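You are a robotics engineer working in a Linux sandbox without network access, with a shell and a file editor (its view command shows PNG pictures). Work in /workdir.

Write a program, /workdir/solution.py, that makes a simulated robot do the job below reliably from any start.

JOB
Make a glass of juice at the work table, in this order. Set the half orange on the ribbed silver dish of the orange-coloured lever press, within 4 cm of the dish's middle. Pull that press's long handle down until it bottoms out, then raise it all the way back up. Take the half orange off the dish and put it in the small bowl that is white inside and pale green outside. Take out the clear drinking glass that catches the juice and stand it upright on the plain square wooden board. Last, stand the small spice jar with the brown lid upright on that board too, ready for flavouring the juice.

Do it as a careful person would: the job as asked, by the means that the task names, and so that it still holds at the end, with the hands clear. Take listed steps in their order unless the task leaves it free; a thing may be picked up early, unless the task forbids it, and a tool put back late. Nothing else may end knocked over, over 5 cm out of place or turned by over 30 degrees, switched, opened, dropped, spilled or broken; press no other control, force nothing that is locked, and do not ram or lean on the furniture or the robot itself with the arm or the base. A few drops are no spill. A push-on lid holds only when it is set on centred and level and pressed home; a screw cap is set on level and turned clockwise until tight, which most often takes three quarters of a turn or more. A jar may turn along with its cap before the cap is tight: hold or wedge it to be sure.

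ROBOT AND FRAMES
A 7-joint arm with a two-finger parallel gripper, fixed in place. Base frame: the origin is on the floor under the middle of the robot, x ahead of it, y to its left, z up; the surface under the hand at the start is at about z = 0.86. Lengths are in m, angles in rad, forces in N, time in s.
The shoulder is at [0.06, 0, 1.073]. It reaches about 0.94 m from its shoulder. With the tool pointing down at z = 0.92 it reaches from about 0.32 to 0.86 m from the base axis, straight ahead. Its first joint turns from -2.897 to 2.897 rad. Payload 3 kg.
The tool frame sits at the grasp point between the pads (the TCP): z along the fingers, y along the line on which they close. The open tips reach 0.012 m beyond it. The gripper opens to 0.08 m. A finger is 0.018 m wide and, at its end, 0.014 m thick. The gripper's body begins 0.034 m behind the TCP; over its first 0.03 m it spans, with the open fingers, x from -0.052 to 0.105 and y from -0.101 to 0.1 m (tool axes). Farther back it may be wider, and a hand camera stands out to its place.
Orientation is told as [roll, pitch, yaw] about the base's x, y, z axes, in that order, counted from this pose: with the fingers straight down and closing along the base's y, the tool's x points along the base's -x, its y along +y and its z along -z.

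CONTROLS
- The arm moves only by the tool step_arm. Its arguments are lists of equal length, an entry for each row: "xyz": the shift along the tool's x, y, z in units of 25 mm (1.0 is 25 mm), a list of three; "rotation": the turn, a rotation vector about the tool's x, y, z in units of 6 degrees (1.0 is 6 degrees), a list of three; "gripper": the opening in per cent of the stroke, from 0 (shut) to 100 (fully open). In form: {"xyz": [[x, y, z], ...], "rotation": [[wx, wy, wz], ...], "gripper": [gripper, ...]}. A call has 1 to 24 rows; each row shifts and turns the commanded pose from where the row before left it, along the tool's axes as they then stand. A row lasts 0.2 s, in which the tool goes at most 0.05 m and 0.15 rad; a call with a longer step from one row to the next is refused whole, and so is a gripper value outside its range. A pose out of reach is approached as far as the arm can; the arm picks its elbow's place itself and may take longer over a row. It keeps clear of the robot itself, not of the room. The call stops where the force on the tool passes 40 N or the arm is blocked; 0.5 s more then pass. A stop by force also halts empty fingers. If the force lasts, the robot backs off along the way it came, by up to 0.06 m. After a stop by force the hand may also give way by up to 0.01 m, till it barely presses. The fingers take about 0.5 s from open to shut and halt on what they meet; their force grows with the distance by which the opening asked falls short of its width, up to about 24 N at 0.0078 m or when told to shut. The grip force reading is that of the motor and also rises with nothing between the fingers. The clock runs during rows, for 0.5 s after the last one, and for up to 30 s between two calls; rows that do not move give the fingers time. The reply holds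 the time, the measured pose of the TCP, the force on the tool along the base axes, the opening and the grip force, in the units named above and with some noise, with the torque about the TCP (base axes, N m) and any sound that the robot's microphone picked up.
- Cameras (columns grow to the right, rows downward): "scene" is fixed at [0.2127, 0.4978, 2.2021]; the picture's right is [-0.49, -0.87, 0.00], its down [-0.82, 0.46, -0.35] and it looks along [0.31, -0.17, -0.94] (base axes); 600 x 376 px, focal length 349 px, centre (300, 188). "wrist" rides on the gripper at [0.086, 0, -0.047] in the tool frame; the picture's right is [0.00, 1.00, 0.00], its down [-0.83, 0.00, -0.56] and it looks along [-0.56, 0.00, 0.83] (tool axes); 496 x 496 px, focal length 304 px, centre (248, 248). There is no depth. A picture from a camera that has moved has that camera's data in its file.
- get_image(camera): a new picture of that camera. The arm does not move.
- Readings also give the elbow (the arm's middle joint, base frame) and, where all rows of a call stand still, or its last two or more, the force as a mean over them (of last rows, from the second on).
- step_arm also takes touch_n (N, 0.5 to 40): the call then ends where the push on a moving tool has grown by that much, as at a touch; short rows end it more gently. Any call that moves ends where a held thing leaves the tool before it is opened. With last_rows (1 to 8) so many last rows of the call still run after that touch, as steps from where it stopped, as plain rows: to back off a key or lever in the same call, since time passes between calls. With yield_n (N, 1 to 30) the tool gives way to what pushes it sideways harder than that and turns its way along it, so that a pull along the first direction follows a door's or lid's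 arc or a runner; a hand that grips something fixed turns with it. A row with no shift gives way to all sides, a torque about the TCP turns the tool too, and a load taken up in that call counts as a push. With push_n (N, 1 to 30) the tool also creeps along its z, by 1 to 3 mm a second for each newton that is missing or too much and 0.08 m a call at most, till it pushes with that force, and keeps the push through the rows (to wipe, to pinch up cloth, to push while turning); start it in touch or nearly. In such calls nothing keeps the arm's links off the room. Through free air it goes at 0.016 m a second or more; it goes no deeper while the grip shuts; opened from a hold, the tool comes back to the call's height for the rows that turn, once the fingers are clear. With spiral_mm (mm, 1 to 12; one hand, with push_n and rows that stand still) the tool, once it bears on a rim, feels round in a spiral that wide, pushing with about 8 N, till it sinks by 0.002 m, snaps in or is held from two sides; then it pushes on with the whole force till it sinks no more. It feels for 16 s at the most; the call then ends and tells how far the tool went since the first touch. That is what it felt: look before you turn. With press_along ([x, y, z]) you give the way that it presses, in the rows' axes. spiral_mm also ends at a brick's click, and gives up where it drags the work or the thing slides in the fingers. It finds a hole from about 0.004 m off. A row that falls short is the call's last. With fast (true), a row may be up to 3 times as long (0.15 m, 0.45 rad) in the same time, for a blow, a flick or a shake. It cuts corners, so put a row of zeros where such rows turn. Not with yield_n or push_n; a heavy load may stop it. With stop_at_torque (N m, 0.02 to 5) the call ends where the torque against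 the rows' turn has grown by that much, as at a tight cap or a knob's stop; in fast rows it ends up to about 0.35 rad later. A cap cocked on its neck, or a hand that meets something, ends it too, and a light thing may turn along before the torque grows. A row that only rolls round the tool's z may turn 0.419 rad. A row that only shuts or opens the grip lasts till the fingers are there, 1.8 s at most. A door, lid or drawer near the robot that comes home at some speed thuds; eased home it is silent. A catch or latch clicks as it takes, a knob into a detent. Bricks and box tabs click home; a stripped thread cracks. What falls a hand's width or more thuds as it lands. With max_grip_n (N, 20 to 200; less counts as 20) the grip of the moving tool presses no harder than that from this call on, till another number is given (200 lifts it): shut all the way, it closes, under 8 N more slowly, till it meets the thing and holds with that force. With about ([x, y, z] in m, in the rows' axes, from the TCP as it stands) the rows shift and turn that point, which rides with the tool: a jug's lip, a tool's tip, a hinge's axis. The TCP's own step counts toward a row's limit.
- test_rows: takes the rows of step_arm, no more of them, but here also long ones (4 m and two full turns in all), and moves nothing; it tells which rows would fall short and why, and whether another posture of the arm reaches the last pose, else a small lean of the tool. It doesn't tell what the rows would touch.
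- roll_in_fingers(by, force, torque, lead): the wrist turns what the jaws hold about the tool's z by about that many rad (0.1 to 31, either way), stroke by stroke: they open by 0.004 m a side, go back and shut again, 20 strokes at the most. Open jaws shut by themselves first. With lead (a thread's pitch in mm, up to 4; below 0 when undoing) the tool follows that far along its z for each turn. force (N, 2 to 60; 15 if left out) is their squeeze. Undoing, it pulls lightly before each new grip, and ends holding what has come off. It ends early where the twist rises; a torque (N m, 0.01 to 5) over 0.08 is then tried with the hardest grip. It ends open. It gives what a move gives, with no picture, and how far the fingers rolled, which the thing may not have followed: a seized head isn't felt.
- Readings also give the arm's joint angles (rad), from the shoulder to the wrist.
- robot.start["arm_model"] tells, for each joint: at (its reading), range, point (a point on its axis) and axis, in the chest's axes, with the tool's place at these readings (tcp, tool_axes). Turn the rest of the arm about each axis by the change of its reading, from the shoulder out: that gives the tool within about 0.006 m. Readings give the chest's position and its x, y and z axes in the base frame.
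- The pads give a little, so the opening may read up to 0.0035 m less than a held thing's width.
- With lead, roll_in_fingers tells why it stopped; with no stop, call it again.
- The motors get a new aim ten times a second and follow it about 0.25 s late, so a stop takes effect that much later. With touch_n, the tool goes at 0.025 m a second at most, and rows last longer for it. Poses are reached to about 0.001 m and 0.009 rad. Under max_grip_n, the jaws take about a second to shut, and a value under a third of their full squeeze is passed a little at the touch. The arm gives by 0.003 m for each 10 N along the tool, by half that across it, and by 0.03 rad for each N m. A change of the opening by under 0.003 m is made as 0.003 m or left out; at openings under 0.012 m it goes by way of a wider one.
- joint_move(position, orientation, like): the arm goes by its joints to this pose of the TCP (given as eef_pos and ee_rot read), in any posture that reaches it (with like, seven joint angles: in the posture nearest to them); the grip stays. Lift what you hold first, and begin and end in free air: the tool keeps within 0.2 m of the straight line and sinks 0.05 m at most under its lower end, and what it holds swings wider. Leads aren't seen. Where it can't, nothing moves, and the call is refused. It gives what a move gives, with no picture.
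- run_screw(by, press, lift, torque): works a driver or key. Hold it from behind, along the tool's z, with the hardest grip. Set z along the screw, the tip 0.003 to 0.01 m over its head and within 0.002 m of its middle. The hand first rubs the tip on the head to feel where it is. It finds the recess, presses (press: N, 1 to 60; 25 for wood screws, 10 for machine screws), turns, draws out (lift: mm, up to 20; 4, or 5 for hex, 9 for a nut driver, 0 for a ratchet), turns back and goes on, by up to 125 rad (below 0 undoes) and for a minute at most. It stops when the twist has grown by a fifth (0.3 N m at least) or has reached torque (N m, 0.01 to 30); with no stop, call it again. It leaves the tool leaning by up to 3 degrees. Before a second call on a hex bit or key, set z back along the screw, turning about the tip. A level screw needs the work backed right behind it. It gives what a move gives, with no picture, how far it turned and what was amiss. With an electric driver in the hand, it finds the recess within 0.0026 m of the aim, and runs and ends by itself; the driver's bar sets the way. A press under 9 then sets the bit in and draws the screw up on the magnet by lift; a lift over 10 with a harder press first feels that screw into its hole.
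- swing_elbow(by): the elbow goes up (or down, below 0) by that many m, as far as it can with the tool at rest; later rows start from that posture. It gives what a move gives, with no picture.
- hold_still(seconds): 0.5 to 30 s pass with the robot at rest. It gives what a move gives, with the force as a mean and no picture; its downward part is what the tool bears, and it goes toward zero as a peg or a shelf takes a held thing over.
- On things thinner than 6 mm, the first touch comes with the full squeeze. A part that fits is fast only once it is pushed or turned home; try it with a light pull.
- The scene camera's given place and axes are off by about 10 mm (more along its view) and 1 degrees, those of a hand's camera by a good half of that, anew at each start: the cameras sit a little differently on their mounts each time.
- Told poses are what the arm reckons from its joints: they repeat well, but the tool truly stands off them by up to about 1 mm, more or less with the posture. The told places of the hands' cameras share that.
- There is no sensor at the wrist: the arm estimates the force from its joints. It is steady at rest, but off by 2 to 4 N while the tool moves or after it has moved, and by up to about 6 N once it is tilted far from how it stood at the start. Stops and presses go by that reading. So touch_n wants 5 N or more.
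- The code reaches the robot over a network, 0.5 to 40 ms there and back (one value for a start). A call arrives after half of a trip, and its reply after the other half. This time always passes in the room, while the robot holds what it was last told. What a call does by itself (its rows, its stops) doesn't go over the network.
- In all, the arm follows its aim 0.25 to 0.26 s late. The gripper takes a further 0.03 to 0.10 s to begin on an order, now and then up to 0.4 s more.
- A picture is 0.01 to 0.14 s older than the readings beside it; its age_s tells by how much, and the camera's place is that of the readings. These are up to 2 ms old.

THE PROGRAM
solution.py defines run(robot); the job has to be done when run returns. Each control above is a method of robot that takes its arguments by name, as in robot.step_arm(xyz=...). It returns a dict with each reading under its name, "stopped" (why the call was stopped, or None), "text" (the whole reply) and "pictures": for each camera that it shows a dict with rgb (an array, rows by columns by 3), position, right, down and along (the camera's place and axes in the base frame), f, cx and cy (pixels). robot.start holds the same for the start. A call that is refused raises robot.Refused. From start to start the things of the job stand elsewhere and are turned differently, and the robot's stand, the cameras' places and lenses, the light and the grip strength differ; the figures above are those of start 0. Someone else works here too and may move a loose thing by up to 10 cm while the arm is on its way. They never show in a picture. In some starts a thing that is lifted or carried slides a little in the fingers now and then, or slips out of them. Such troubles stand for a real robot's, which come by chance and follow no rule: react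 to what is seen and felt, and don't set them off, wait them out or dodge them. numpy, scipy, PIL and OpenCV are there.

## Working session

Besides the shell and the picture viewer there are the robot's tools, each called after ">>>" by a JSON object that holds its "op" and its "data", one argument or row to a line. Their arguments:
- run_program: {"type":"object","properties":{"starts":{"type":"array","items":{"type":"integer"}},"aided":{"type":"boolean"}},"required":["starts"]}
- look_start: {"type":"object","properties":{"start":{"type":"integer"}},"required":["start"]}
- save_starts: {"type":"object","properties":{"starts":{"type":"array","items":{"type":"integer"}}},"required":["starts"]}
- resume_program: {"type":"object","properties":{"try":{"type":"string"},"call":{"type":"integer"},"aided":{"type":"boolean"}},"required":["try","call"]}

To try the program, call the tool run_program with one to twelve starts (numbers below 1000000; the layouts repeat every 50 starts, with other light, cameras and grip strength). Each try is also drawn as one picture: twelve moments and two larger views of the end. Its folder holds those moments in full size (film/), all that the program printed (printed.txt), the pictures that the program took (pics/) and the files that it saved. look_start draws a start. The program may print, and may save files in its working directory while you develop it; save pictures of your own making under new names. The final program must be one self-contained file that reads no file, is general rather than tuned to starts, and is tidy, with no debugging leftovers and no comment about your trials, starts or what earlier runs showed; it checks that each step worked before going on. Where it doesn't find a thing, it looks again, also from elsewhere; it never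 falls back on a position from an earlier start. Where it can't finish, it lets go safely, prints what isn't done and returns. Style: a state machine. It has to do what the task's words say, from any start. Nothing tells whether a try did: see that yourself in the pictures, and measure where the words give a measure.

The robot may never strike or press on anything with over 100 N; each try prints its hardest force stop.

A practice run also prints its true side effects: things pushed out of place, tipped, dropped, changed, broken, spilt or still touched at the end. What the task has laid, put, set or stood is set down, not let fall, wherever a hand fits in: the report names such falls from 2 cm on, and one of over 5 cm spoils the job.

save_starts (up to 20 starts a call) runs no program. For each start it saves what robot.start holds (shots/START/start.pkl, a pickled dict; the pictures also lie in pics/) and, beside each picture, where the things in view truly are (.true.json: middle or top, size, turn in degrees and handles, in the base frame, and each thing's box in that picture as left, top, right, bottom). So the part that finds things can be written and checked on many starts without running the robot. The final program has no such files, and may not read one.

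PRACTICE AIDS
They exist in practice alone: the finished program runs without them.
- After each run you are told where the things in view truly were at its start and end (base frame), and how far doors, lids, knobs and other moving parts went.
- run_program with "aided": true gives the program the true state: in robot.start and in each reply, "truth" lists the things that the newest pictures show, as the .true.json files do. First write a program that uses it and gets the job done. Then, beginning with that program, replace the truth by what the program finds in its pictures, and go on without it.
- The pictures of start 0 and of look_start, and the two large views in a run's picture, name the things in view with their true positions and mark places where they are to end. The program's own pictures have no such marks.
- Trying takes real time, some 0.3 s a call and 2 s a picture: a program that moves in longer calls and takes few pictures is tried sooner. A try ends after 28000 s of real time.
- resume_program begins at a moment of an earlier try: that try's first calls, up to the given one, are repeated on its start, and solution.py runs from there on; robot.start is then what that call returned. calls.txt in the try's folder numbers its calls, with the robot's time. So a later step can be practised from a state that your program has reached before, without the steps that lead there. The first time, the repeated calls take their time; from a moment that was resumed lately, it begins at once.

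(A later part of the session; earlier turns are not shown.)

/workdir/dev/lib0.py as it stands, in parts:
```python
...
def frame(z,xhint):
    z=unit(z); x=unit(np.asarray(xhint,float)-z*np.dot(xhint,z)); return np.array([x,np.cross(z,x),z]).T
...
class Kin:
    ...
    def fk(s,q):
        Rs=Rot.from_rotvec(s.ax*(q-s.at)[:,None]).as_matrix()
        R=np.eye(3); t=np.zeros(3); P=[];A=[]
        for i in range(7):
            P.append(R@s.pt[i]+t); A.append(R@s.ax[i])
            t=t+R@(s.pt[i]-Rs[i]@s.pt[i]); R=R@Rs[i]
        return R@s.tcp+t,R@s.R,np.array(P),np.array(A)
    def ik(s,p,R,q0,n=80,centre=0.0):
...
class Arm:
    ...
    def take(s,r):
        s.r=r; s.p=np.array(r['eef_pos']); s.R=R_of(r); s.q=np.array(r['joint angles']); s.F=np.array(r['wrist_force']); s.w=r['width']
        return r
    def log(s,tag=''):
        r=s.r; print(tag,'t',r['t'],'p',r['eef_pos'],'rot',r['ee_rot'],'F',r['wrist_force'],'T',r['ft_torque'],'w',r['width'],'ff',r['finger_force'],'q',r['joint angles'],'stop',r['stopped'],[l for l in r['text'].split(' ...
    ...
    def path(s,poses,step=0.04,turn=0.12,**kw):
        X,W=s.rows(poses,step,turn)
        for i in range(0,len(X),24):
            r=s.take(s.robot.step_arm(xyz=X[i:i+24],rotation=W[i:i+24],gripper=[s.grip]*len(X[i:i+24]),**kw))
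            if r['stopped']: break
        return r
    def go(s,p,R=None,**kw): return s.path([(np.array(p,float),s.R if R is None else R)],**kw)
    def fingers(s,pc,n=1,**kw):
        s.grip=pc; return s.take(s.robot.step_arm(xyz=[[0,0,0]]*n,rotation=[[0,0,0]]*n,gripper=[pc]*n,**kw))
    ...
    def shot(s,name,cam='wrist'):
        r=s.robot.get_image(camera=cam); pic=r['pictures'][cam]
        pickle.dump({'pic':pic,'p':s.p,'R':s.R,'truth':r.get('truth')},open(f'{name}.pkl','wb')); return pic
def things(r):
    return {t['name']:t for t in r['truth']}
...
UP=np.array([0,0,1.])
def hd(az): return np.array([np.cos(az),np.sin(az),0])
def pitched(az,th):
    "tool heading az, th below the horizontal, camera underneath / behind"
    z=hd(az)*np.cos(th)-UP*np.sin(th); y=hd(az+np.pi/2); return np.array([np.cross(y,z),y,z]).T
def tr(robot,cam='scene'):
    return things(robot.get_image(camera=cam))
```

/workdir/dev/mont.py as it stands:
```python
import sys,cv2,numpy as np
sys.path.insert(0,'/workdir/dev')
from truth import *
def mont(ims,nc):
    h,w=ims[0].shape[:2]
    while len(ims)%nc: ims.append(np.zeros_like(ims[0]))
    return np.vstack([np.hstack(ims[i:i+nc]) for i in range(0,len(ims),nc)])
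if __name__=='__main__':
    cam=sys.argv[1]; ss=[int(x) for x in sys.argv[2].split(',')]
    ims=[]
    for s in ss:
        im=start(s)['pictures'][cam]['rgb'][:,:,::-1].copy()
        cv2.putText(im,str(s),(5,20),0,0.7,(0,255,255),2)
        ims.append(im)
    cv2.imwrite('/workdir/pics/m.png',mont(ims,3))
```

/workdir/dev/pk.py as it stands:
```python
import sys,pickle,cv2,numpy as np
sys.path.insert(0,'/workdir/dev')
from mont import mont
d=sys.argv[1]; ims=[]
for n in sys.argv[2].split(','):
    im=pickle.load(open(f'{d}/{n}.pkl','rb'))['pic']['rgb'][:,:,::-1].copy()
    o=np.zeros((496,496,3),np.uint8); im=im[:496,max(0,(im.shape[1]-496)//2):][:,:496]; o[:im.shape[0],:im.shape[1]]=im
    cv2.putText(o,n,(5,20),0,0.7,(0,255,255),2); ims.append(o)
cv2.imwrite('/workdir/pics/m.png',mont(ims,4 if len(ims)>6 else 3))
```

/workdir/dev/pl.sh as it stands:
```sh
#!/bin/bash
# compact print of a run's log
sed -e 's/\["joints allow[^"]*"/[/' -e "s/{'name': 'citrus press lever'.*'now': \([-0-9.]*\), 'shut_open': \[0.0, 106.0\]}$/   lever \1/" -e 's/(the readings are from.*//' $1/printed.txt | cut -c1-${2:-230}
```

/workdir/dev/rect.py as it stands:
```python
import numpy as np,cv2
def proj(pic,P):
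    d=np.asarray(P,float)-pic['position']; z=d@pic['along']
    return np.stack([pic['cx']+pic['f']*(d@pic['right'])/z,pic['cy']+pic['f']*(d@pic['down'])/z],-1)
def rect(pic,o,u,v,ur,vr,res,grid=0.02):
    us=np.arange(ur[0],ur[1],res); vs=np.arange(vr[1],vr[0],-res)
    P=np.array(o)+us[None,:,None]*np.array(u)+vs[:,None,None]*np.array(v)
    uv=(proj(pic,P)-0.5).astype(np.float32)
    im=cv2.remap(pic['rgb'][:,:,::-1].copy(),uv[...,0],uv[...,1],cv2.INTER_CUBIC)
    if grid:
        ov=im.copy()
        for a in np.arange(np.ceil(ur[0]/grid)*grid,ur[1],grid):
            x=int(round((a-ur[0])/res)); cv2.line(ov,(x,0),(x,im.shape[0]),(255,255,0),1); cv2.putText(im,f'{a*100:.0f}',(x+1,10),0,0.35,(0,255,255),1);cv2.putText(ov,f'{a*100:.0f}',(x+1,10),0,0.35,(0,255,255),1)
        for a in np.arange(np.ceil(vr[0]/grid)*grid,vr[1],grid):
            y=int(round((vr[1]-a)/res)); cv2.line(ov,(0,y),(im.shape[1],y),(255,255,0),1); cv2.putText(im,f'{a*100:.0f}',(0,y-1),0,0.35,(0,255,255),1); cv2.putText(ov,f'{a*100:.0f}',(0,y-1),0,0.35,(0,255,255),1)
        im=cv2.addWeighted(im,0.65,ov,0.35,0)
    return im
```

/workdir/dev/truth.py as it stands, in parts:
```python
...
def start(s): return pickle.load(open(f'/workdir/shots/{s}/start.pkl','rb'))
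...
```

```bash
cd /workdir; dev/pl.sh runs/012_start3 | sed -e 's/ q \[[^]]*\]//' -e 's/stop None.*//' | paste - - | cut -c1-250 | head -40;  python3 dev/pk.py runs/012_start3 l2,p45,p90,p100,p106,pe,ue,end
```

```text
dict_keys(['stopped', 'text', 't', 'eef_pos', 'ee_rot', 'wrist_force', 'ft_torque', 'width', 'finger_force', 'joint angles', 'elbow', "joints allow a turn about the tool's z of", 'chest position', 'chest axes', 'truth', 'pictures'	pre t 20.9 p [0.782
at t 22.8 p [0.8437, 0.3298, 1.3273] rot [-0.002, -1.136, 0.004] F [-0.4, 2.1, 0.5] T [0.21, 0.18, -0.11] w 0.08 ff 0.0 	grip t 24.0 p [0.8433, 0.3313, 1.3275] rot [-0.007, -1.138, 0.005] F [-0.1, 3.4, 1.3] T [0.11, 0.19, 0.14] w 0.0269 ff 37.7 
ph15 t 25.5 p [0.7759, 0.3306, 1.3482] rot [0.007, -1.017, -0.003] F [1.6, 3.4, 1.1] T [0.35, 0.12, 0.25] w 0.0269 ff 38.1 	    (14.5, [0.735, 0.33, 1.079], [0.655, 0.329, 1.048])
ph30 t 27.0 p [0.7049, 0.3297, 1.3515] rot [0.004, -0.897, 0.0] F [0.4, 3.9, 2.4] T [0.18, -0.09, 0.16] w 0.0269 ff 37.6 	    (28.9, [0.735, 0.329, 1.079], [0.655, 0.329, 1.048])
ph45 t 28.6 p [0.6363, 0.3306, 1.3373] rot [0.005, -0.792, -0.003] F [-2.0, 4.1, 5.9] T [0.34, 0.07, 0.1] w 0.0269 ff 38.3 	    (43.4, [0.735, 0.33, 1.079], [0.655, 0.329, 1.048])
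ph60 t 30.2 p [0.5765, 0.328, 1.297] rot [-0.009, -0.654, 0.002] F [-0.5, 0.3, -1.1] T [0.24, 0.19, 0.04] w 0.0 ff 28.4 stop stopped in row 5: the held thing left the tool; the	    (55.7, [0.735, 0.33, 1.079], [0.655, 0.329, 1.047])
hold t 32.7 p [0.5764, 0.3283, 1.297] rot [-0.01, -0.653, 0.003] F [-0.9, 1.2, -0.9] T [0.27, 0.19, 0.11] w 0.0 ff 28.1 	    (55.7, [0.735, 0.33, 1.079], [0.655, 0.329, 1.047])
ph100 t 35.9 p [0.4716, 0.33, 1.1485] rot [-0.002, -0.349, 0.002] F [-0.7, 0.1, -1.3] T [0.14, 0.0, 0.13] w 0.0 ff 28.2 	    (94.7, [0.753, 0.332, 1.079], [0.673, 0.331, 1.047])
ph90 t 37.2 p [0.4869, 0.3297, 1.1926] rot [0.0, -0.428, 0.004] F [-0.3, 1.5, -1.6] T [0.05, 0.12, 0.12] w 0.0 ff 28.3 	    (86.0, [0.753, 0.332, 1.079], [0.673, 0.331, 1.047])
ph80 t 38.5 p [0.5102, 0.3295, 1.2342] rot [0.007, -0.505, -0.007] F [0.4, 2.6, -3.5] T [0.04, 0.1, -0.09] w 0.0 ff 28.6 	    (76.7, [0.753, 0.332, 1.079], [0.673, 0.331, 1.047])
ph70 t 39.8 p [0.5392, 0.3306, 1.2706] rot [-0.009, -0.585, 0.005] F [-0.8, 0.6, -1.2] T [0.19, 0.11, 0.05] w 0.0 ff 28.3 	    (67.4, [0.753, 0.332, 1.079], [0.673, 0.331, 1.047])
ph60 t 41.1 p [0.5749, 0.3294, 1.3013] rot [0.007, -0.662, -0.005] F [0.0, 0.7, -1.9] T [0.17, -0.03, -0.06] w 0.0 ff 28.2 	    (58.2, [0.753, 0.332, 1.079], [0.673, 0.331, 1.047])
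ph50 t 42.5 p [0.6156, 0.3294, 1.3249] rot [-0.002, -0.742, 0.0] F [-1.0, 0.8, -2.1] T [0.07, -0.02, 0.05] w 0.0 ff 28.4 	    (48.3, [0.753, 0.332, 1.079], [0.673, 0.331, 1.047])
ph40 t 43.8 p [0.6595, 0.3306, 1.3416] rot [-0.009, -0.82, 0.003] F [-1.0, 0.2, -0.3] T [0.25, -0.03, 0.14] w 0.0 ff 28.2 	    (38.1, [0.753, 0.332, 1.079], [0.673, 0.331, 1.047])
ph30 t 45.1 p [0.705, 0.3303, 1.3508] rot [0.012, -0.895, -0.003] F [-0.5, 0.8, -1.2] T [0.04, 0.03, 0.09] w 0.0 ff 28.2 	    (28.2, [0.753, 0.332, 1.079], [0.673, 0.331, 1.047])
ph20 t 46.4 p [0.7527, 0.3308, 1.3502] rot [-0.011, -0.983, 0.005] F [0.0, 1.0, -0.6] T [0.38, 0.3, -0.05] w 0.0 ff 28.3 	    (18.1, [0.753, 0.332, 1.079], [0.673, 0.331, 1.047])
ph10 t 47.7 p [0.7994, 0.3293, 1.3438] rot [-0.002, -1.058, 0.003] F [-0.2, 1.2, -0.9] T [0.2, 0.3, -0.03] w 0.0 ff 28.1 	    (8.1, [0.753, 0.332, 1.079], [0.673, 0.331, 1.047])
ph0 t 49.0 p [0.8407, 0.3313, 1.3291] rot [0.014, -1.136, -0.009] F [-7.4, 1.4, 1.7] T [0.15, 0.16, -0.05] w 0.0 ff 28.3 	    (-0.0, [0.755, 0.332, 1.079], [0.674, 0.331, 1.048])
ph-2 t 50.0 p [0.853, 0.3298, 1.3231] rot [0.003, -1.154, -0.003] F [-7.2, 0.3, 2.0] T [0.2, 0.06, 0.03] w 0.0 ff 28.4 	    (-0.0, [0.762, 0.331, 1.08], [0.68, 0.328, 1.051])
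ph-4 t 50.9 p [0.8595, 0.3301, 1.319] rot [-0.01, -1.167, 0.01] F [-6.8, -0.3, 1.8] T [0.23, 0.15, -0.02] w 0.0 ff 27.7 	    (-0.0, [0.765, 0.331, 1.08], [0.684, 0.328, 1.053])
(4.0, [0.758, 0.329, 1.079], [0.679, 0.326, 1.047])	Traceback (most recent call last):
  File "/workdir/dev/pk.py", line 6, in <module>
    im=pickle.load(open(f'{d}/{n}.pkl','rb'))['pic']['rgb'][:,:,::-1].copy()
                   ~~~~^^^^^^^^^^^^^^^^^^^^^
FileNotFoundError: [Errno 2] No such file or directory: 'runs/012_start3/p90.pkl'
```

View /workdir/pics/m.png

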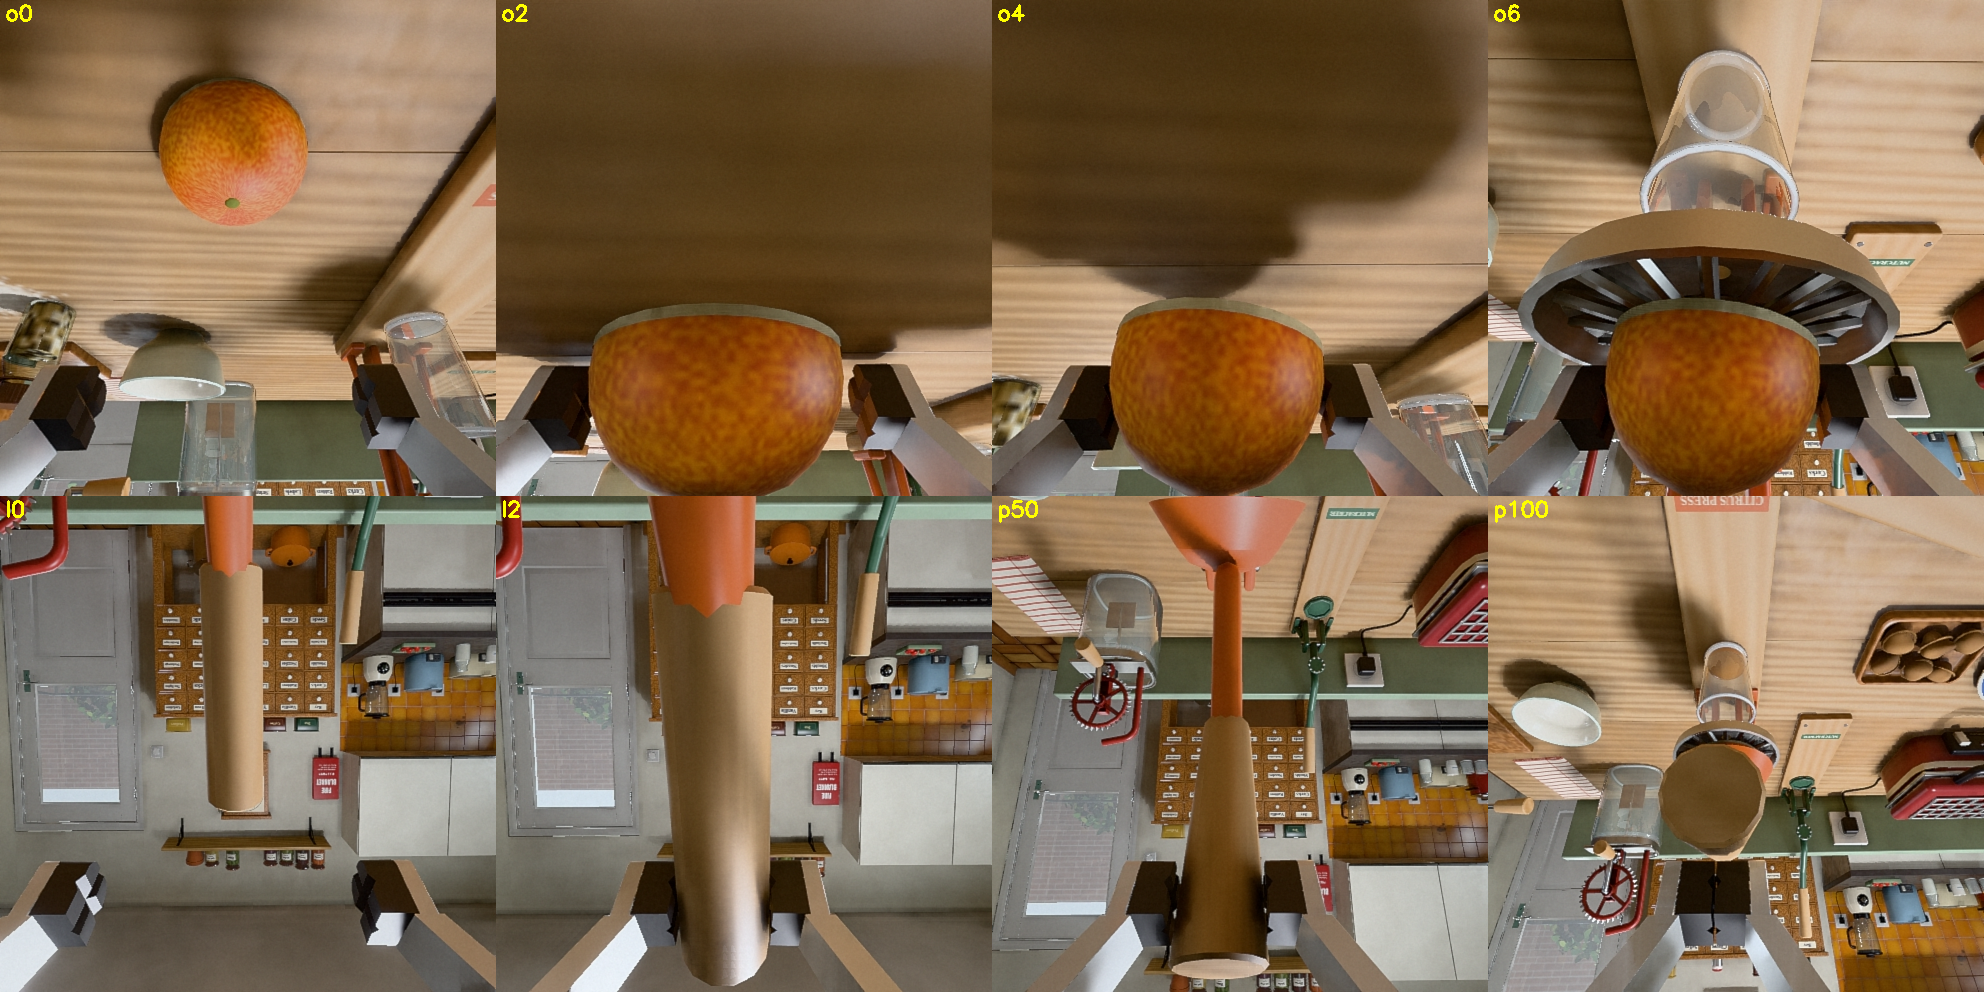

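```bash
cd /workdir; cat >> dev/lib0.py <<'E'
D2R=np.pi/180
def fork(D,az,ph,gam,s=0.025,sign=1,depth=0.002):
    A=hd(az); L=hd(az+np.pi/2); PV=D+A*0.08+UP*0.05
    c,sn=np.cos(ph*D2R),np.sin(ph*D2R)
    w=lambda v:A*(c*v[0]-sn*v[1])+UP*(sn*v[0]+c*v[1])
    u=w([0.276,0.961]); tb=w([0.961,-0.276])
    z=np.cos(gam*D2R)*tb+np.sin(gam*D2R)*L; R=frame(z,sign*u)
    return PV+w([0.103,0.218])+s*u+depth*R[:,2],R
E
cat > dev/k2.py <<'E'
import sys; sys.path.insert(0,'/workdir/dev')
from lib0 import *; from truth import *
np.set_printoptions(linewidth=200,suppress=True)
st=start(1); k=Kin(st)
for D,a0 in (((0.655,0.33),0),((0.605,0.28),0),((0.605,0.08),0),((0.655,0.03),0),((0.661,-0.265),-45),((0.59,-0.265),-45)):
  for sign in (1,-1):
    D3=np.r_[D,1.029]; b=np.arctan2(D[1],D[0]-0.06)
    g=lambda ph:min(90,65+ph*0.4)
    q=np.array([b-0.2,0.5,0,1.0,1.4,1.0,1.0 if sign>0 else -2.0])
    print(D,sign)
    for ph in (0,10,20,40,60,80,95,106):
        q,e=k.ik(*fork(D3,a0*D2R,ph,g(ph),sign=sign),q,centre=0.1 if ph==0 else 0)
        if ph in(0,40,106): print('  ',ph,q.round(2),round(e,4),k.fk(q)[2][[3,4]].round(2).tolist())
E
python3 dev/k2.py
```

```text
(0.655, 0.33) 1
   0 [ 0.29  0.67 -0.02  0.94  1.46  0.87  1.88] 0.0001 [[0.31, 0.07, 1.27], [0.68, 0.18, 1.34]]
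   40 [0.18 0.12 0.11 1.73 1.75 1.18 0.83] 0.0 [[0.18, 0.03, 1.38], [0.55, 0.14, 1.35]]
   106 [ 0.2  -0.12  0.14  2.48  1.83  1.35 -0.82] 0.0 [[0.1, 0.02, 1.4], [0.41, 0.13, 1.18]]
(0.655, 0.33) -1
   0 [ 0.27  0.67  0.02  0.94  1.43  0.86 -1.26] 0.0 [[0.31, 0.07, 1.27], [0.68, 0.18, 1.34]]
   40 [ 0.13  0.12  0.15  1.73  1.74  1.18 -2.32] 0.0 [[0.18, 0.03, 1.38], [0.55, 0.14, 1.35]]
   106 [-0.22 -0.15  0.54  2.48  1.85  1.39 -3.63] 0.0933 [[0.09, 0.04, 1.4], [0.41, 0.13, 1.18]]
(0.605, 0.28) 1
   0 [0.2  0.38 0.03 1.35 1.54 0.91 1.71] 0.0 [[0.25, 0.04, 1.34], [0.63, 0.13, 1.35]]
   40 [ 0.12 -0.07  0.07  1.96  1.75  1.28  0.8 ] 0.0 [[0.12, 0.01, 1.39], [0.5, 0.09, 1.35]]
   106 [ 0.14 -0.31  0.1   2.68  1.76  1.43 -0.81] 0.0 [[0.04, 0.01, 1.4], [0.36, 0.08, 1.18]]
(0.605, 0.28) -1
   0 [ 0.2   0.38  0.04  1.35  1.53  0.91 -1.43] 0.0 [[0.25, 0.04, 1.34], [0.63, 0.13, 1.35]]
   40 [ 0.11 -0.07  0.08  1.96  1.75  1.28 -2.34] 0.0 [[0.12, 0.01, 1.39], [0.5, 0.09, 1.35]]
   106 [-0.68 -0.5   0.86  2.69  1.92  1.74 -3.63] 0.0745 [[0.02, 0.11, 1.38], [0.36, 0.08, 1.18]]
(0.605, 0.08) 1
   0 [-0.15  0.34  0.03  1.4   1.49  1.25  1.68] 0.0 [[0.24, -0.02, 1.34], [0.63, -0.07, 1.36]]
   40 [-0.27 -0.05  0.02  1.95  1.6   1.69  0.84] 0.0 [[0.12, -0.02, 1.39], [0.5, -0.11, 1.35]]
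   106 [-0.33 -0.26 -0.06  2.62  1.28  1.83 -0.83] 0.0 [[0.06, -0.0, 1.4], [0.36, -0.12, 1.18]]
(0.605, 0.08) -1
   0 [-0.16  0.35  0.05  1.4   1.49  1.24 -1.46] 0.0 [[0.24, -0.03, 1.34], [0.63, -0.07, 1.36]]
   40 [-0.29 -0.05  0.04  1.95  1.6   1.69 -2.3 ] 0.0 [[0.12, -0.02, 1.39], [0.5, -0.11, 1.35]]
   106 [ 0.84 -0.68 -1.14  2.67  0.98  1.31 -3.63] 0.0458 [[0.0, -0.18, 1.34], [0.35, -0.12, 1.17]]
(0.655, 0.03) 1
   0 [-0.21  0.59  0.04  1.04  1.44  1.32  1.79] 0.0 [[0.3, -0.05, 1.29], [0.68, -0.12, 1.35]]
   40 [-0.4   0.14  0.09  1.72  1.57  1.75  0.88] 0.0 [[0.18, -0.04, 1.38], [0.55, -0.16, 1.35]]
   106 [-0.47 -0.06  0.01  2.41  1.24  1.89 -0.83] 0.0 [[0.12, -0.03, 1.39], [0.41, -0.17, 1.18]]
(0.655, 0.03) -1
   0 [-0.24  0.59  0.08  1.04  1.42  1.31 -1.35] 0.0 [[0.3, -0.05, 1.29], [0.68, -0.12, 1.35]]
   40 [-0.44  0.14  0.13  1.72  1.57  1.74 -2.26] 0.0 [[0.18, -0.04, 1.38], [0.55, -0.16, 1.35]]
   106 [-0.27 -0.07 -0.19  2.41  1.23  1.88 -3.63] 0.1014 [[0.11, -0.03, 1.39], [0.41, -0.17, 1.18]]
(0.661, -0.265) 1
   0 [-0.65  0.65  0.    0.95  1.46  1.01  1.86] 0.0 [[0.27, -0.16, 1.27], [0.57, -0.39, 1.34]]
   40 [-0.79  0.12  0.1   1.74  1.69  1.36  0.85] 0.0 [[0.15, -0.08, 1.38], [0.45, -0.33, 1.35]]
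   106 [-0.8  -0.13  0.1   2.49  1.64  1.52 -0.8 ] 0.0 [[0.09, -0.02, 1.4], [0.34, -0.24, 1.18]]
(0.661, -0.265) -1
   0 [-0.67  0.65  0.04  0.95  1.43  1.   -1.28] 0.0 [[0.26, -0.16, 1.27], [0.57, -0.39, 1.34]]
   40 [-0.83  0.12  0.15  1.74  1.69  1.35 -2.29] 0.0 [[0.15, -0.08, 1.38], [0.45, -0.33, 1.35]]
   106 [-0.93 -0.14  0.23  2.49  1.65  1.53 -3.63] 0.091 [[0.1, -0.02, 1.4], [0.34, -0.24, 1.18]]
(0.59, -0.265) 1
   0 [-0.74  0.4   0.03  1.33  1.51  1.07  1.71] 0.0 [[0.21, -0.13, 1.33], [0.5, -0.39, 1.35]]
   40 [-0.85 -0.04  0.05  1.93  1.68  1.47  0.83] 0.0 [[0.11, -0.05, 1.39], [0.38, -0.33, 1.35]]
   106 [-0.87 -0.28  0.03  2.65  1.53  1.62 -0.8 ] 0.0 [[0.06, 0.01, 1.4], [0.27, -0.24, 1.18]]
(0.59, -0.265) -1
   0 [-0.75  0.4   0.04  1.33  1.5   1.06 -1.43] 0.0 [[0.21, -0.13, 1.33], [0.5, -0.39, 1.35]]
   40 [-0.86 -0.04  0.07  1.93  1.68  1.47 -2.31] 0.0 [[0.11, -0.05, 1.39], [0.38, -0.33, 1.35]]
   106 [-0.78 -0.29 -0.06  2.65  1.52  1.59 -3.63] 0.0927 [[0.05, 0.0, 1.4], [0.27, -0.24, 1.18]]
```

```bash
cd /workdir; cat > dev/e5.py <<'E'
def run(robot):
    a=Arm(robot)
    T=tr(robot,'wrist'); D=np.array(T['citrus press dish']['top']); az=(T['citrus press dish']['yaw']+90)*D2R; A=hd(az)
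    def lev():
        t=things(a.r); return t['citrus press lever']['now'],t['citrus press lever']['pivot'],t.get('orange half',{}).get('centre')
    pose=lambda ph:fork(D,az,ph,min(90,65+max(ph,0)*0.4))
    p,R=pose(0)
    a.go(D-A*0.12+UP*0.3); a.go(p-R[:,2]*0.07-A*0.12,R); a.go(p-R[:,2]*0.07,R); a.log('pre'); a.shot('l0'); print('   ',lev())
    a.go(p,R,step=0.01); a.log('at'); print('   ',lev())
    a.fingers(40); a.log('grip'); a.shot('l2'); print('   ',lev())
    for ph in list(range(15,91,15))+list(range(92,117,2)):
        ps=[pose(x) for x in (np.arange(ph-12,ph+1,3) if ph<=90 else [ph])]
        a.path(ps,step=0.02 if ph<=90 else 0.003); a.log(f'ph{ph}'); print('   ',lev())
        if ph in(45,90): a.shot(f'p{ph}')
        if a.r['stopped']: break
    a.shot('pe'); a.shot('se','scene')
    a.take(robot.hold_still(seconds=2)); a.log('hold'); print('   ',lev())
    for ph in list(range(100,9,-10))+[5,2,1,0,-1]:
        a.path([pose(ph+(5 if ph>=10 else 0.5)),pose(ph)],step=0.02); a.log(f'ph{ph}'); print('   ',lev())
    a.shot('ue')
    a.fingers(100); a.go(a.p-a.R[:,2]*0.08); print(lev())
    a.go(a.p-A*0.15); a.go(D-A*0.15+UP*0.3,pitched(az,70*D2R)); a.go(D-A*0.15+UP*0.12);a.shot('end')
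E
cat dev/lib0.py dev/e5.py > solution.py
```

```text
(no output)
```

>>> {"op": "resume_program", "data": {
  "try": "runs/011_start3",
  "call": 10,
  "aided": true
}}

```text
start 3: the program ran to its end; ended at 79 s after 47 calls; force stops 2, the hardest at 44 N; side effects: orange half broken; picture: runs/013_start3/film.png
truly, at the start (base frame, m): orange half middle [0.488, 0.192, 0.878], turned -93.0 degrees; citrus press dish top [0.655, 0.33, 1.029], turned -90.0 degrees; citrus press lever middle [0.776, 0.33, 1.212], turned to -0.0 degrees (shut 0.0, open 106.0); muesli bowl middle [0.852, 0.214, 0.89], turned -18.0 degrees; juice glass middle [0.655, 0.33, 0.924], turned 90.0 degrees; fruit board top [0.43, 0.632, 0.871], turned -177.0 degrees; spice jar middle [0.427, -0.17, 0.903], turned -141.0 degrees
truly, at the end (base frame, m): orange half middle [0.655, 0.33, 1.045], turned -93.0 degrees; citrus press dish top [0.655, 0.33, 1.029], turned -90.0 degrees; citrus press lever middle [0.776, 0.33, 1.212], turned to -0.0 degrees (shut 0.0, open 106.0); muesli bowl middle [0.852, 0.214, 0.89], turned -18.0 degrees; juice glass middle [0.655, 0.33, 0.924], turned 90.0 degrees; fruit board top [0.43, 0.632, 0.871], turned -177.0 degrees; spice jar middle [0.427, -0.17, 0.903], turned -141.0 degrees; citrus press middle [0.6, 0.33, 0.976], turned -90.0 degrees; walnut middle [0.628, 0.546, 0.881], turned 90.0 degrees; walnut middle [0.664, 0.544, 0.877], turned 98.0 degrees; walnut middle [0.633, 0.595, 0.88], turned 91.0 degrees; walnut middle [0.673, 0.59, 0.881], turned 90.0 degrees; nut tray middle [0.65, 0.59, 0.87], turned 90.0 degrees; fruit board middle [0.43, 0.632, 0.866], turned -177.0 degrees; walnut middle [0.628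, 0.634, 0.88], turned 90.0 degrees; walnut middle [0.681, 0.629, 0.878], turned 80.0 degrees
truly, parts that move: citrus press lever turns from 0 (shut) to 106 (open) degrees: -0 at the start, -0 to 99.6 on the way, -0 at the end; churn crank turns from 0 (shut) to 360 (open) degrees: -0 at the start, -0 to -0 on the way, -0 at the end; oat flaker crank turns from 0 (shut) to 360 (open) degrees: 0 at the start, 0 to 0 on the way, 0 at the end; nutcracker lever turns from 0 (shut) to 106 (open) degrees: -0 at the start, -0 to -0 on the way, -0 at the end
3, 0.332, 1.578, 1.689, 1.049, 1.038] stop None ["joints allow a turn about the tool's z of: [0.873, -4.538]", 'stops so far: 2, the hardest at 44 N']
    (30.5, [0.735, 0.33, 1.079], None)
ph20 t 62.5 p [0.756, 0.3324, 1.3439] rot [1.948, 1.503, 0.077] F [-0.5, 1.6, 1.7] T [0.2, 0.24, -0.09] w 0.0316 ff 0.1 q [0.033, 0.353, 0.319, 1.403, 1.618, 0.934, 1.278] stop None ["joints allow a turn about the tool's z of: [0.698, -4.887]", 'stops so far: 2, the hardest at 44 N']
    (20.5, [0.735, 0.33, 1.079], None)
ph10 t 63.8 p [0.802, 0.3321, 1.3369] rot [-1.159, 1.468, -3.096] F [-0.5, 0.0, 1.0] T [0.16, 0.04, 0.0] w 0.0316 ff 0.1 q [0.098, 0.497, 0.279, 1.196, 1.475, 0.848, 1.564] stop None ["joints allow a turn about the tool's z of: [0.524, -5.236]", 'stops so far: 2, the hardest at 44 N']
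    (10.4, [0.735, 0.33, 1.079], None)
ph5 t 64.9 p [0.8242, 0.3315, 1.3285] rot [-1.188, 1.375, 3.119] F [0.0, 0.0, -0.3] T [0.42, 0.17, -0.03] w 0.0316 ff 0.0 q [0.131, 0.572, 0.25, 1.089, 1.408, 0.817, 1.716] stop None ["joints allow a turn about the tool's z of: [0.349, -5.411]", 'stops so far: 2, the hardest at 44 N']
    (5.5, [0.735, 0.33, 1.079], None)
ph2 t 65.9 p [0.8371, 0.3314, 1.3248] rot [-1.148, 1.328, -3.135] F [-0.6, 0.5, 0.2] T [0.26, 0.2, -0.15] w 0.0316 ff 0.0 q [0.154, 0.635, 0.223, 0.995, 1.347, 0.824, 1.819] stop None ["joints allow a turn about the tool's z of: [0.175, -5.411]", 'stops so far: 2, the hardest at 44 N']
    (2.5, [0.735, 0.33, 1.079], None)
ph1 t 66.8 p [0.8418, 0.3322, 1.3222] rot [-1.138, 1.306, -3.138] F [-0.1, -0.2, -0.6] T [0.35, 0.06, -0.03] w 0.0316 ff 0.1 q [0.166, 0.654, 0.213, 0.969, 1.328, 0.813, 1.862] stop None ["joints allow a turn about the tool's z of: [0.175, -5.585]", 'stops so far: 2, the hardest at 44 N']
    (1.3, [0.735, 0.33, 1.079], None)
ph0 t 67.7 p [0.8453, 0.3312, 1.3214] rot [-1.129, 1.297, -3.14] F [-0.3, -0.1, -0.5] T [0.32, 0.24, -0.16] w 0.0316 ff 0.1 q [0.171, 0.667, 0.206, 0.949, 1.318, 0.808, 1.881] stop None ["joints allow a turn about the tool's z of: [0.175, -5.585]", 'stops so far: 2, the hardest at 44 N']
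    (0.5, [0.735, 0.33, 1.079], None)
ph-1 t 68.6 p [0.8489, 0.333, 1.3193] rot [-1.138, 1.273, 3.136] F [-3.0, 0.8, 0.9] T [0.34, -0.1, -0.08] w 0.032 ff 1.6 q [0.18, 0.693, 0.197, 0.909, 1.297, 0.819, 1.927] stop None ["joints allow a turn about the tool's z of: [0.0, -5.585]", 'stops so far: 2, the hardest at 44 N']
    (-0.0, [0.735, 0.33, 1.079], None)
(-0.0, [0.735, 0.33, 1.079], None)
```

```bash
cd /workdir; dev/pl.sh runs/013_start3 400 | sed -e 's/ q \[[^]]*\]//' -e 's/stop None.*//' -e 's/ rot \[[^]]*\]//' | paste - - | cut -c1-270 | head -26;  python3 dev/pk.py runs/013_start3 l0,l2,p45,p90,pe,se,ue,end; cat runs/013_start3/calls.txt | tr '\n' ';'
```

```text
pre t 26.5 p [0.8173, 0.2692, 1.3298] F [0.5, 0.1, 0.4] T [0.33, 0.02, -0.11] w 0.08 ff 0.0 	    (-0.0, [0.735, 0.33, 1.079], [0.655, 0.33, 1.047])
at t 28.4 p [0.8456, 0.3312, 1.3204] F [0.3, -0.3, -0.5] T [0.57, 0.22, 0.11] w 0.08 ff 0.1 	    (-0.0, [0.735, 0.33, 1.079], [0.655, 0.33, 1.047])
grip t 29.5 p [0.8456, 0.3313, 1.32] F [0.1, -0.1, -0.7] T [0.57, 0.22, -0.03] w 0.0324 ff 0.2 	    (-0.0, [0.735, 0.33, 1.079], [0.655, 0.33, 1.047])
ph15 t 31.2 p [0.7791, 0.3321, 1.3408] F [2.4, 1.5, -0.6] T [0.41, 0.15, 0.25] w 0.0324 ff 0.1 	    (14.2, [0.735, 0.33, 1.079], [0.655, 0.33, 1.047])
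ph30 t 32.7 p [0.7095, 0.3314, 1.3444] F [1.6, -0.3, 1.0] T [0.34, 0.12, 0.15] w 0.0324 ff 0.0 	    (29.3, [0.735, 0.33, 1.079], [0.655, 0.33, 1.047])
ph45 t 35.0 p [0.6421, 0.3319, 1.3275] F [-0.5, 0.5, -0.5] T [0.38, 0.01, 0.0] w 0.0324 ff 0.2 	    (45.5, [0.735, 0.33, 1.079], [0.655, 0.33, 1.047])
ph60 t 37.3 p [0.5806, 0.332, 1.2955] F [1.7, 0.1, 0.6] T [0.26, 0.11, 0.04] w 0.0324 ff 0.7 	    (60.5, [0.735, 0.33, 1.079], [0.655, 0.33, 1.047])
ph75 t 38.8 p [0.53, 0.3323, 1.248] F [-0.1, 0.9, -1.7] T [0.39, 0.17, -0.06] w 0.0324 ff 0.8 	    (75.5, [0.735, 0.33, 1.079], [0.655, 0.33, 1.047])
ph90 t 40.3 p [0.4929, 0.3325, 1.1884] F [-0.9, -0.1, -0.5] T [0.36, 0.14, -0.18] w 0.0324 ff 0.6 	    (90.7, [0.735, 0.33, 1.079], [0.655, 0.33, 1.047])
ph92 t 41.4 p [0.4892, 0.3309, 1.1809] F [0.5, -0.7, -0.9] T [0.24, -0.08, -0.17] w 0.0324 ff 0.9 	    (92.5, [0.735, 0.33, 1.079], [0.655, 0.33, 1.047])
ph94 t 42.8 p [0.4865, 0.3325, 1.1723] F [0.7, -0.2, 0.2] T [0.32, -0.03, -0.05] w 0.0324 ff 0.0 	    (94.4, [0.735, 0.33, 1.079], [0.655, 0.33, 1.047])
ph96 t 44.1 p [0.4834, 0.3322, 1.1649] F [2.8, 0.9, 5.5] T [0.3, 0.1, -0.03] w 0.0328 ff 2.9 	    (95.1, [0.735, 0.33, 1.079], [0.655, 0.33, 1.047])
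ph98 t 45.4 p [0.4818, 0.332, 1.1589] F [8.0, 2.6, 18.6] T [0.23, 0.32, 0.08] w 0.0347 ff 9.6 	    (96.2, [0.735, 0.33, 1.079], [0.655, 0.33, 1.046])
ph100 t 46.9 p [0.4794, 0.332, 1.1503] F [12.0, 3.6, 30.2] T [0.06, 0.57, -0.11] w 0.0355 ff 15.6 	    (98.1, [0.735, 0.33, 1.079], [0.655, 0.33, 1.045])
ph102 t 48.2 p [0.478, 0.3323, 1.147] F [0.9, 1.4, 7.7] T [0.1, 0.21, -0.1] w 0.0371 ff 2.0 stop stopped in row 4: the force on the tool passed its limit at 40 N 	    (98.7, [0.735, 0.33, 1.079], [0.655, 0.33, 1.044])
hold t 50.8 p [0.4782, 0.3323, 1.1469] F [-0.1, -0.4, 9.2] T [0.17, 0.2, -0.11] w 0.0378 ff 4.7 	    (98.7, [0.735, 0.33, 1.079], None)
ph100 t 51.8 p [0.4775, 0.3323, 1.1435] F [0.2, -1.3, 5.5] T [0.48, -0.07, -0.09] w 0.0374 ff 3.3 stop stopped in row 3: the force on the tool passed its limit at 44 N 	    (99.6, [0.735, 0.33, 1.079], None)
ph90 t 53.1 p [0.4929, 0.3322, 1.1866] F [0.4, 0.0, -1.9] T [0.33, -0.05, -0.16] w 0.0316 ff 0.6 	    (91.0, [0.735, 0.33, 1.079], None)
ph80 t 54.5 p [0.5161, 0.3321, 1.2303] F [0.5, 0.3, -1.5] T [0.36, 0.16, 0.01] w 0.0316 ff 0.1 	    (80.3, [0.735, 0.33, 1.079], None)
ph70 t 55.8 p [0.5449, 0.3316, 1.2642] F [-1.1, 0.5, -0.9] T [0.29, 0.02, -0.11] w 0.032 ff 0.5 	    (70.7, [0.735, 0.33, 1.079], None)
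ph60 t 57.1 p [0.5802, 0.332, 1.2956] F [0.3, -0.8, -0.5] T [0.26, 0.11, -0.03] w 0.0316 ff 0.2 	    (60.4, [0.735, 0.33, 1.079], None)
ph50 t 58.4 p [0.6206, 0.333, 1.3191] F [-0.7, 1.2, -1.3] T [0.41, 0.21, -0.17] w 0.0316 ff 0.1 	    (50.4, [0.735, 0.33, 1.079], None)
ph40 t 59.7 p [0.664, 0.331, 1.3353] F [-1.1, -0.2, 1.0] T [0.19, 0.14, -0.26] w 0.0316 ff 0.1 	    (40.3, [0.735, 0.33, 1.079], None)
ph30 t 61.2 p [0.7092, 0.3316, 1.3436] F [-0.2, -0.7, -0.6] T [0.29, 0.16, -0.02] w 0.0316 ff 0.0 	    (30.5, [0.735, 0.33, 1.079], None)
ph20 t 62.5 p [0.756, 0.3324, 1.3439] F [-0.5, 1.6, 1.7] T [0.2, 0.24, -0.09] w 0.0316 ff 0.1 	    (20.5, [0.735, 0.33, 1.079], None)
ph10 t 63.8 p [0.802, 0.3321, 1.3369] F [-0.5, 0.0, 1.0] T [0.16, 0.04, 0.0] w 0.0316 ff 0.1 	    (10.4, [0.735, 0.33, 1.079], None)
1 3.3 s step_arm;2 5.2 s step_arm;3 6.2 s step_arm;4 7.5 s step_arm;5 12.6 s step_arm;6 12.6 s get_image;7 12.7 s get_image;8 15.1 s step_arm;9 16.1 s step_arm;10 18.4 s step_arm;11 18.4 s get_image;12 20.0 s step_arm;13 25.1 s step_arm;14 26.5 s step_arm;15 26.5 s get_image;16 28.4 s step_arm;17 29.5 s step_arm;18 29.6 s get_image;19 31.2 s step_arm;20 32.7 s step_arm;21 35.0 s step_arm;22 35.0 s get_image;23 37.3 s step_arm;24 38.8 s step_arm;25 40.3 s step_arm;26 40.3 s get_image;27 41.4 s step_arm;28 42.8 s step_arm;29 44.1 s step_arm;30 45.4 s step_arm;31 46.9 s step_arm;32 48.2 s step_arm;33 48.2 s get_image;34 48.3 s get_image;35 50.8 s hold_still;36 51.8 s step_arm;37 53.1 s step_arm;38 54.5 s step_arm;39 55.8 s step_arm;40 57.1 s step_arm;41 58.4 s step_arm;42 59.7 s step_arm;43 61.2 s step_arm;44 62.5 s step_arm;45 63.8 s step_arm;46 64.9 s step_arm;47 65.9 s step_arm;48 66.8 s step_arm;49 67.7 s step_arm;50 68.6 s step_arm;51 68.6 s get_image;52 69.8 s step_arm;53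 70.7 s step_arm;54 72.0 s step_arm;55 77.1 s step_arm;56 78.6 s step_arm;57 78.7 s get_image;
```

View /workdir/pics/m.png

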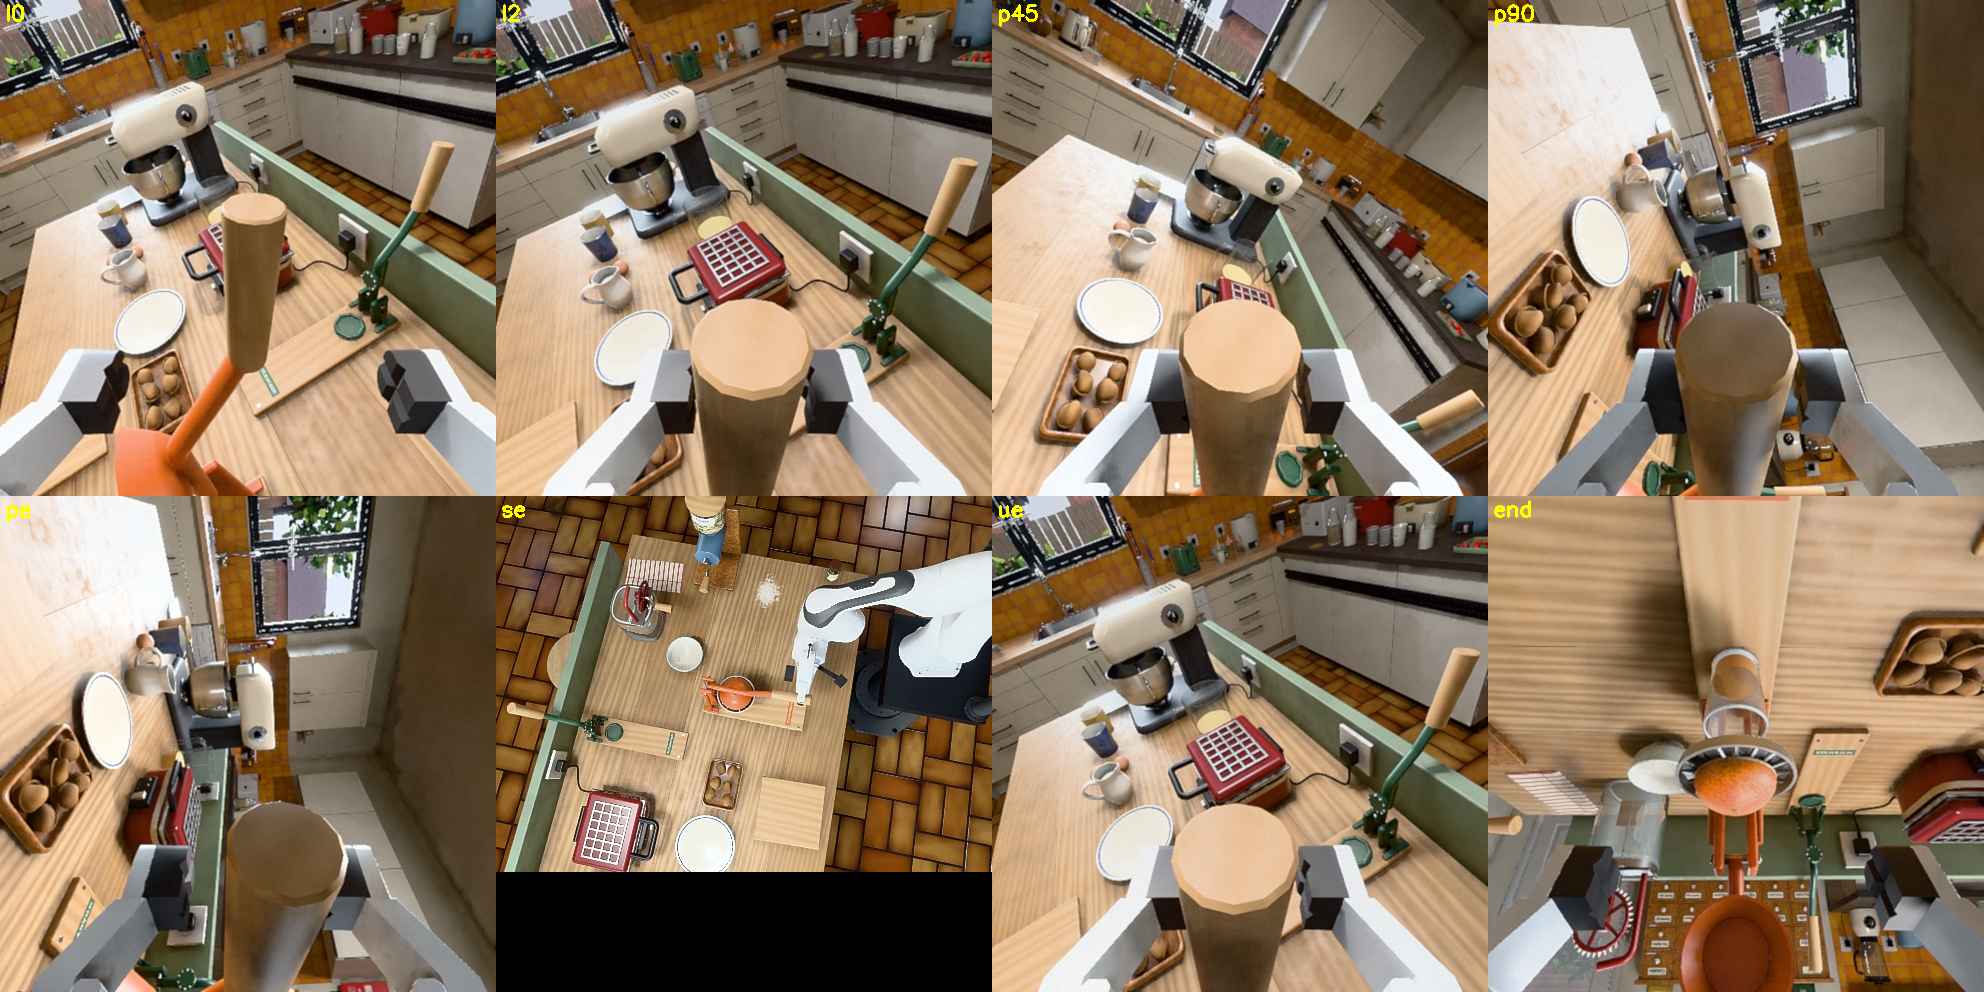

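```bash
cd /workdir; python3 - <<'E'
import sys; sys.path.insert(0,'/workdir/dev')
import pickle
from rect import *; from mont import mont
o=[]
for f,D in (('runs/009_start1/o7',(0.605,0.33)),('runs/009_start1/p60',(0.605,0.33)),('runs/009_start1/p80',(0.605,0.33)),('runs/009_start1/p90',(0.605,0.33)),('runs/009_start1/p100',(0.605,0.33)),('runs/009_start1/p110',(0.605,0.33)),('runs/012_start3/end',(0.679,0.326)),('runs/013_start3/end',(0.655,0.33))):
    pic=pickle.load(open(f+'.pkl','rb'))['pic']; c=proj(pic,[*D,0.93])
    im=cv2.getRectSubPix(pic['rgb'][:,:,::-1].copy(),(160,220),(float(c[0]),float(c[1])+20))[::-1,::-1]
    im=cv2.resize(im,None,fx=2.6,fy=2.6,interpolation=cv2.INTER_CUBIC); cv2.putText(im,f[5:],(5,20),0,0.6,(0,255,255),2); o.append(im)
cv2.imwrite('pics/m.png',mont(o,4))
E
```

```text
(no output)
```

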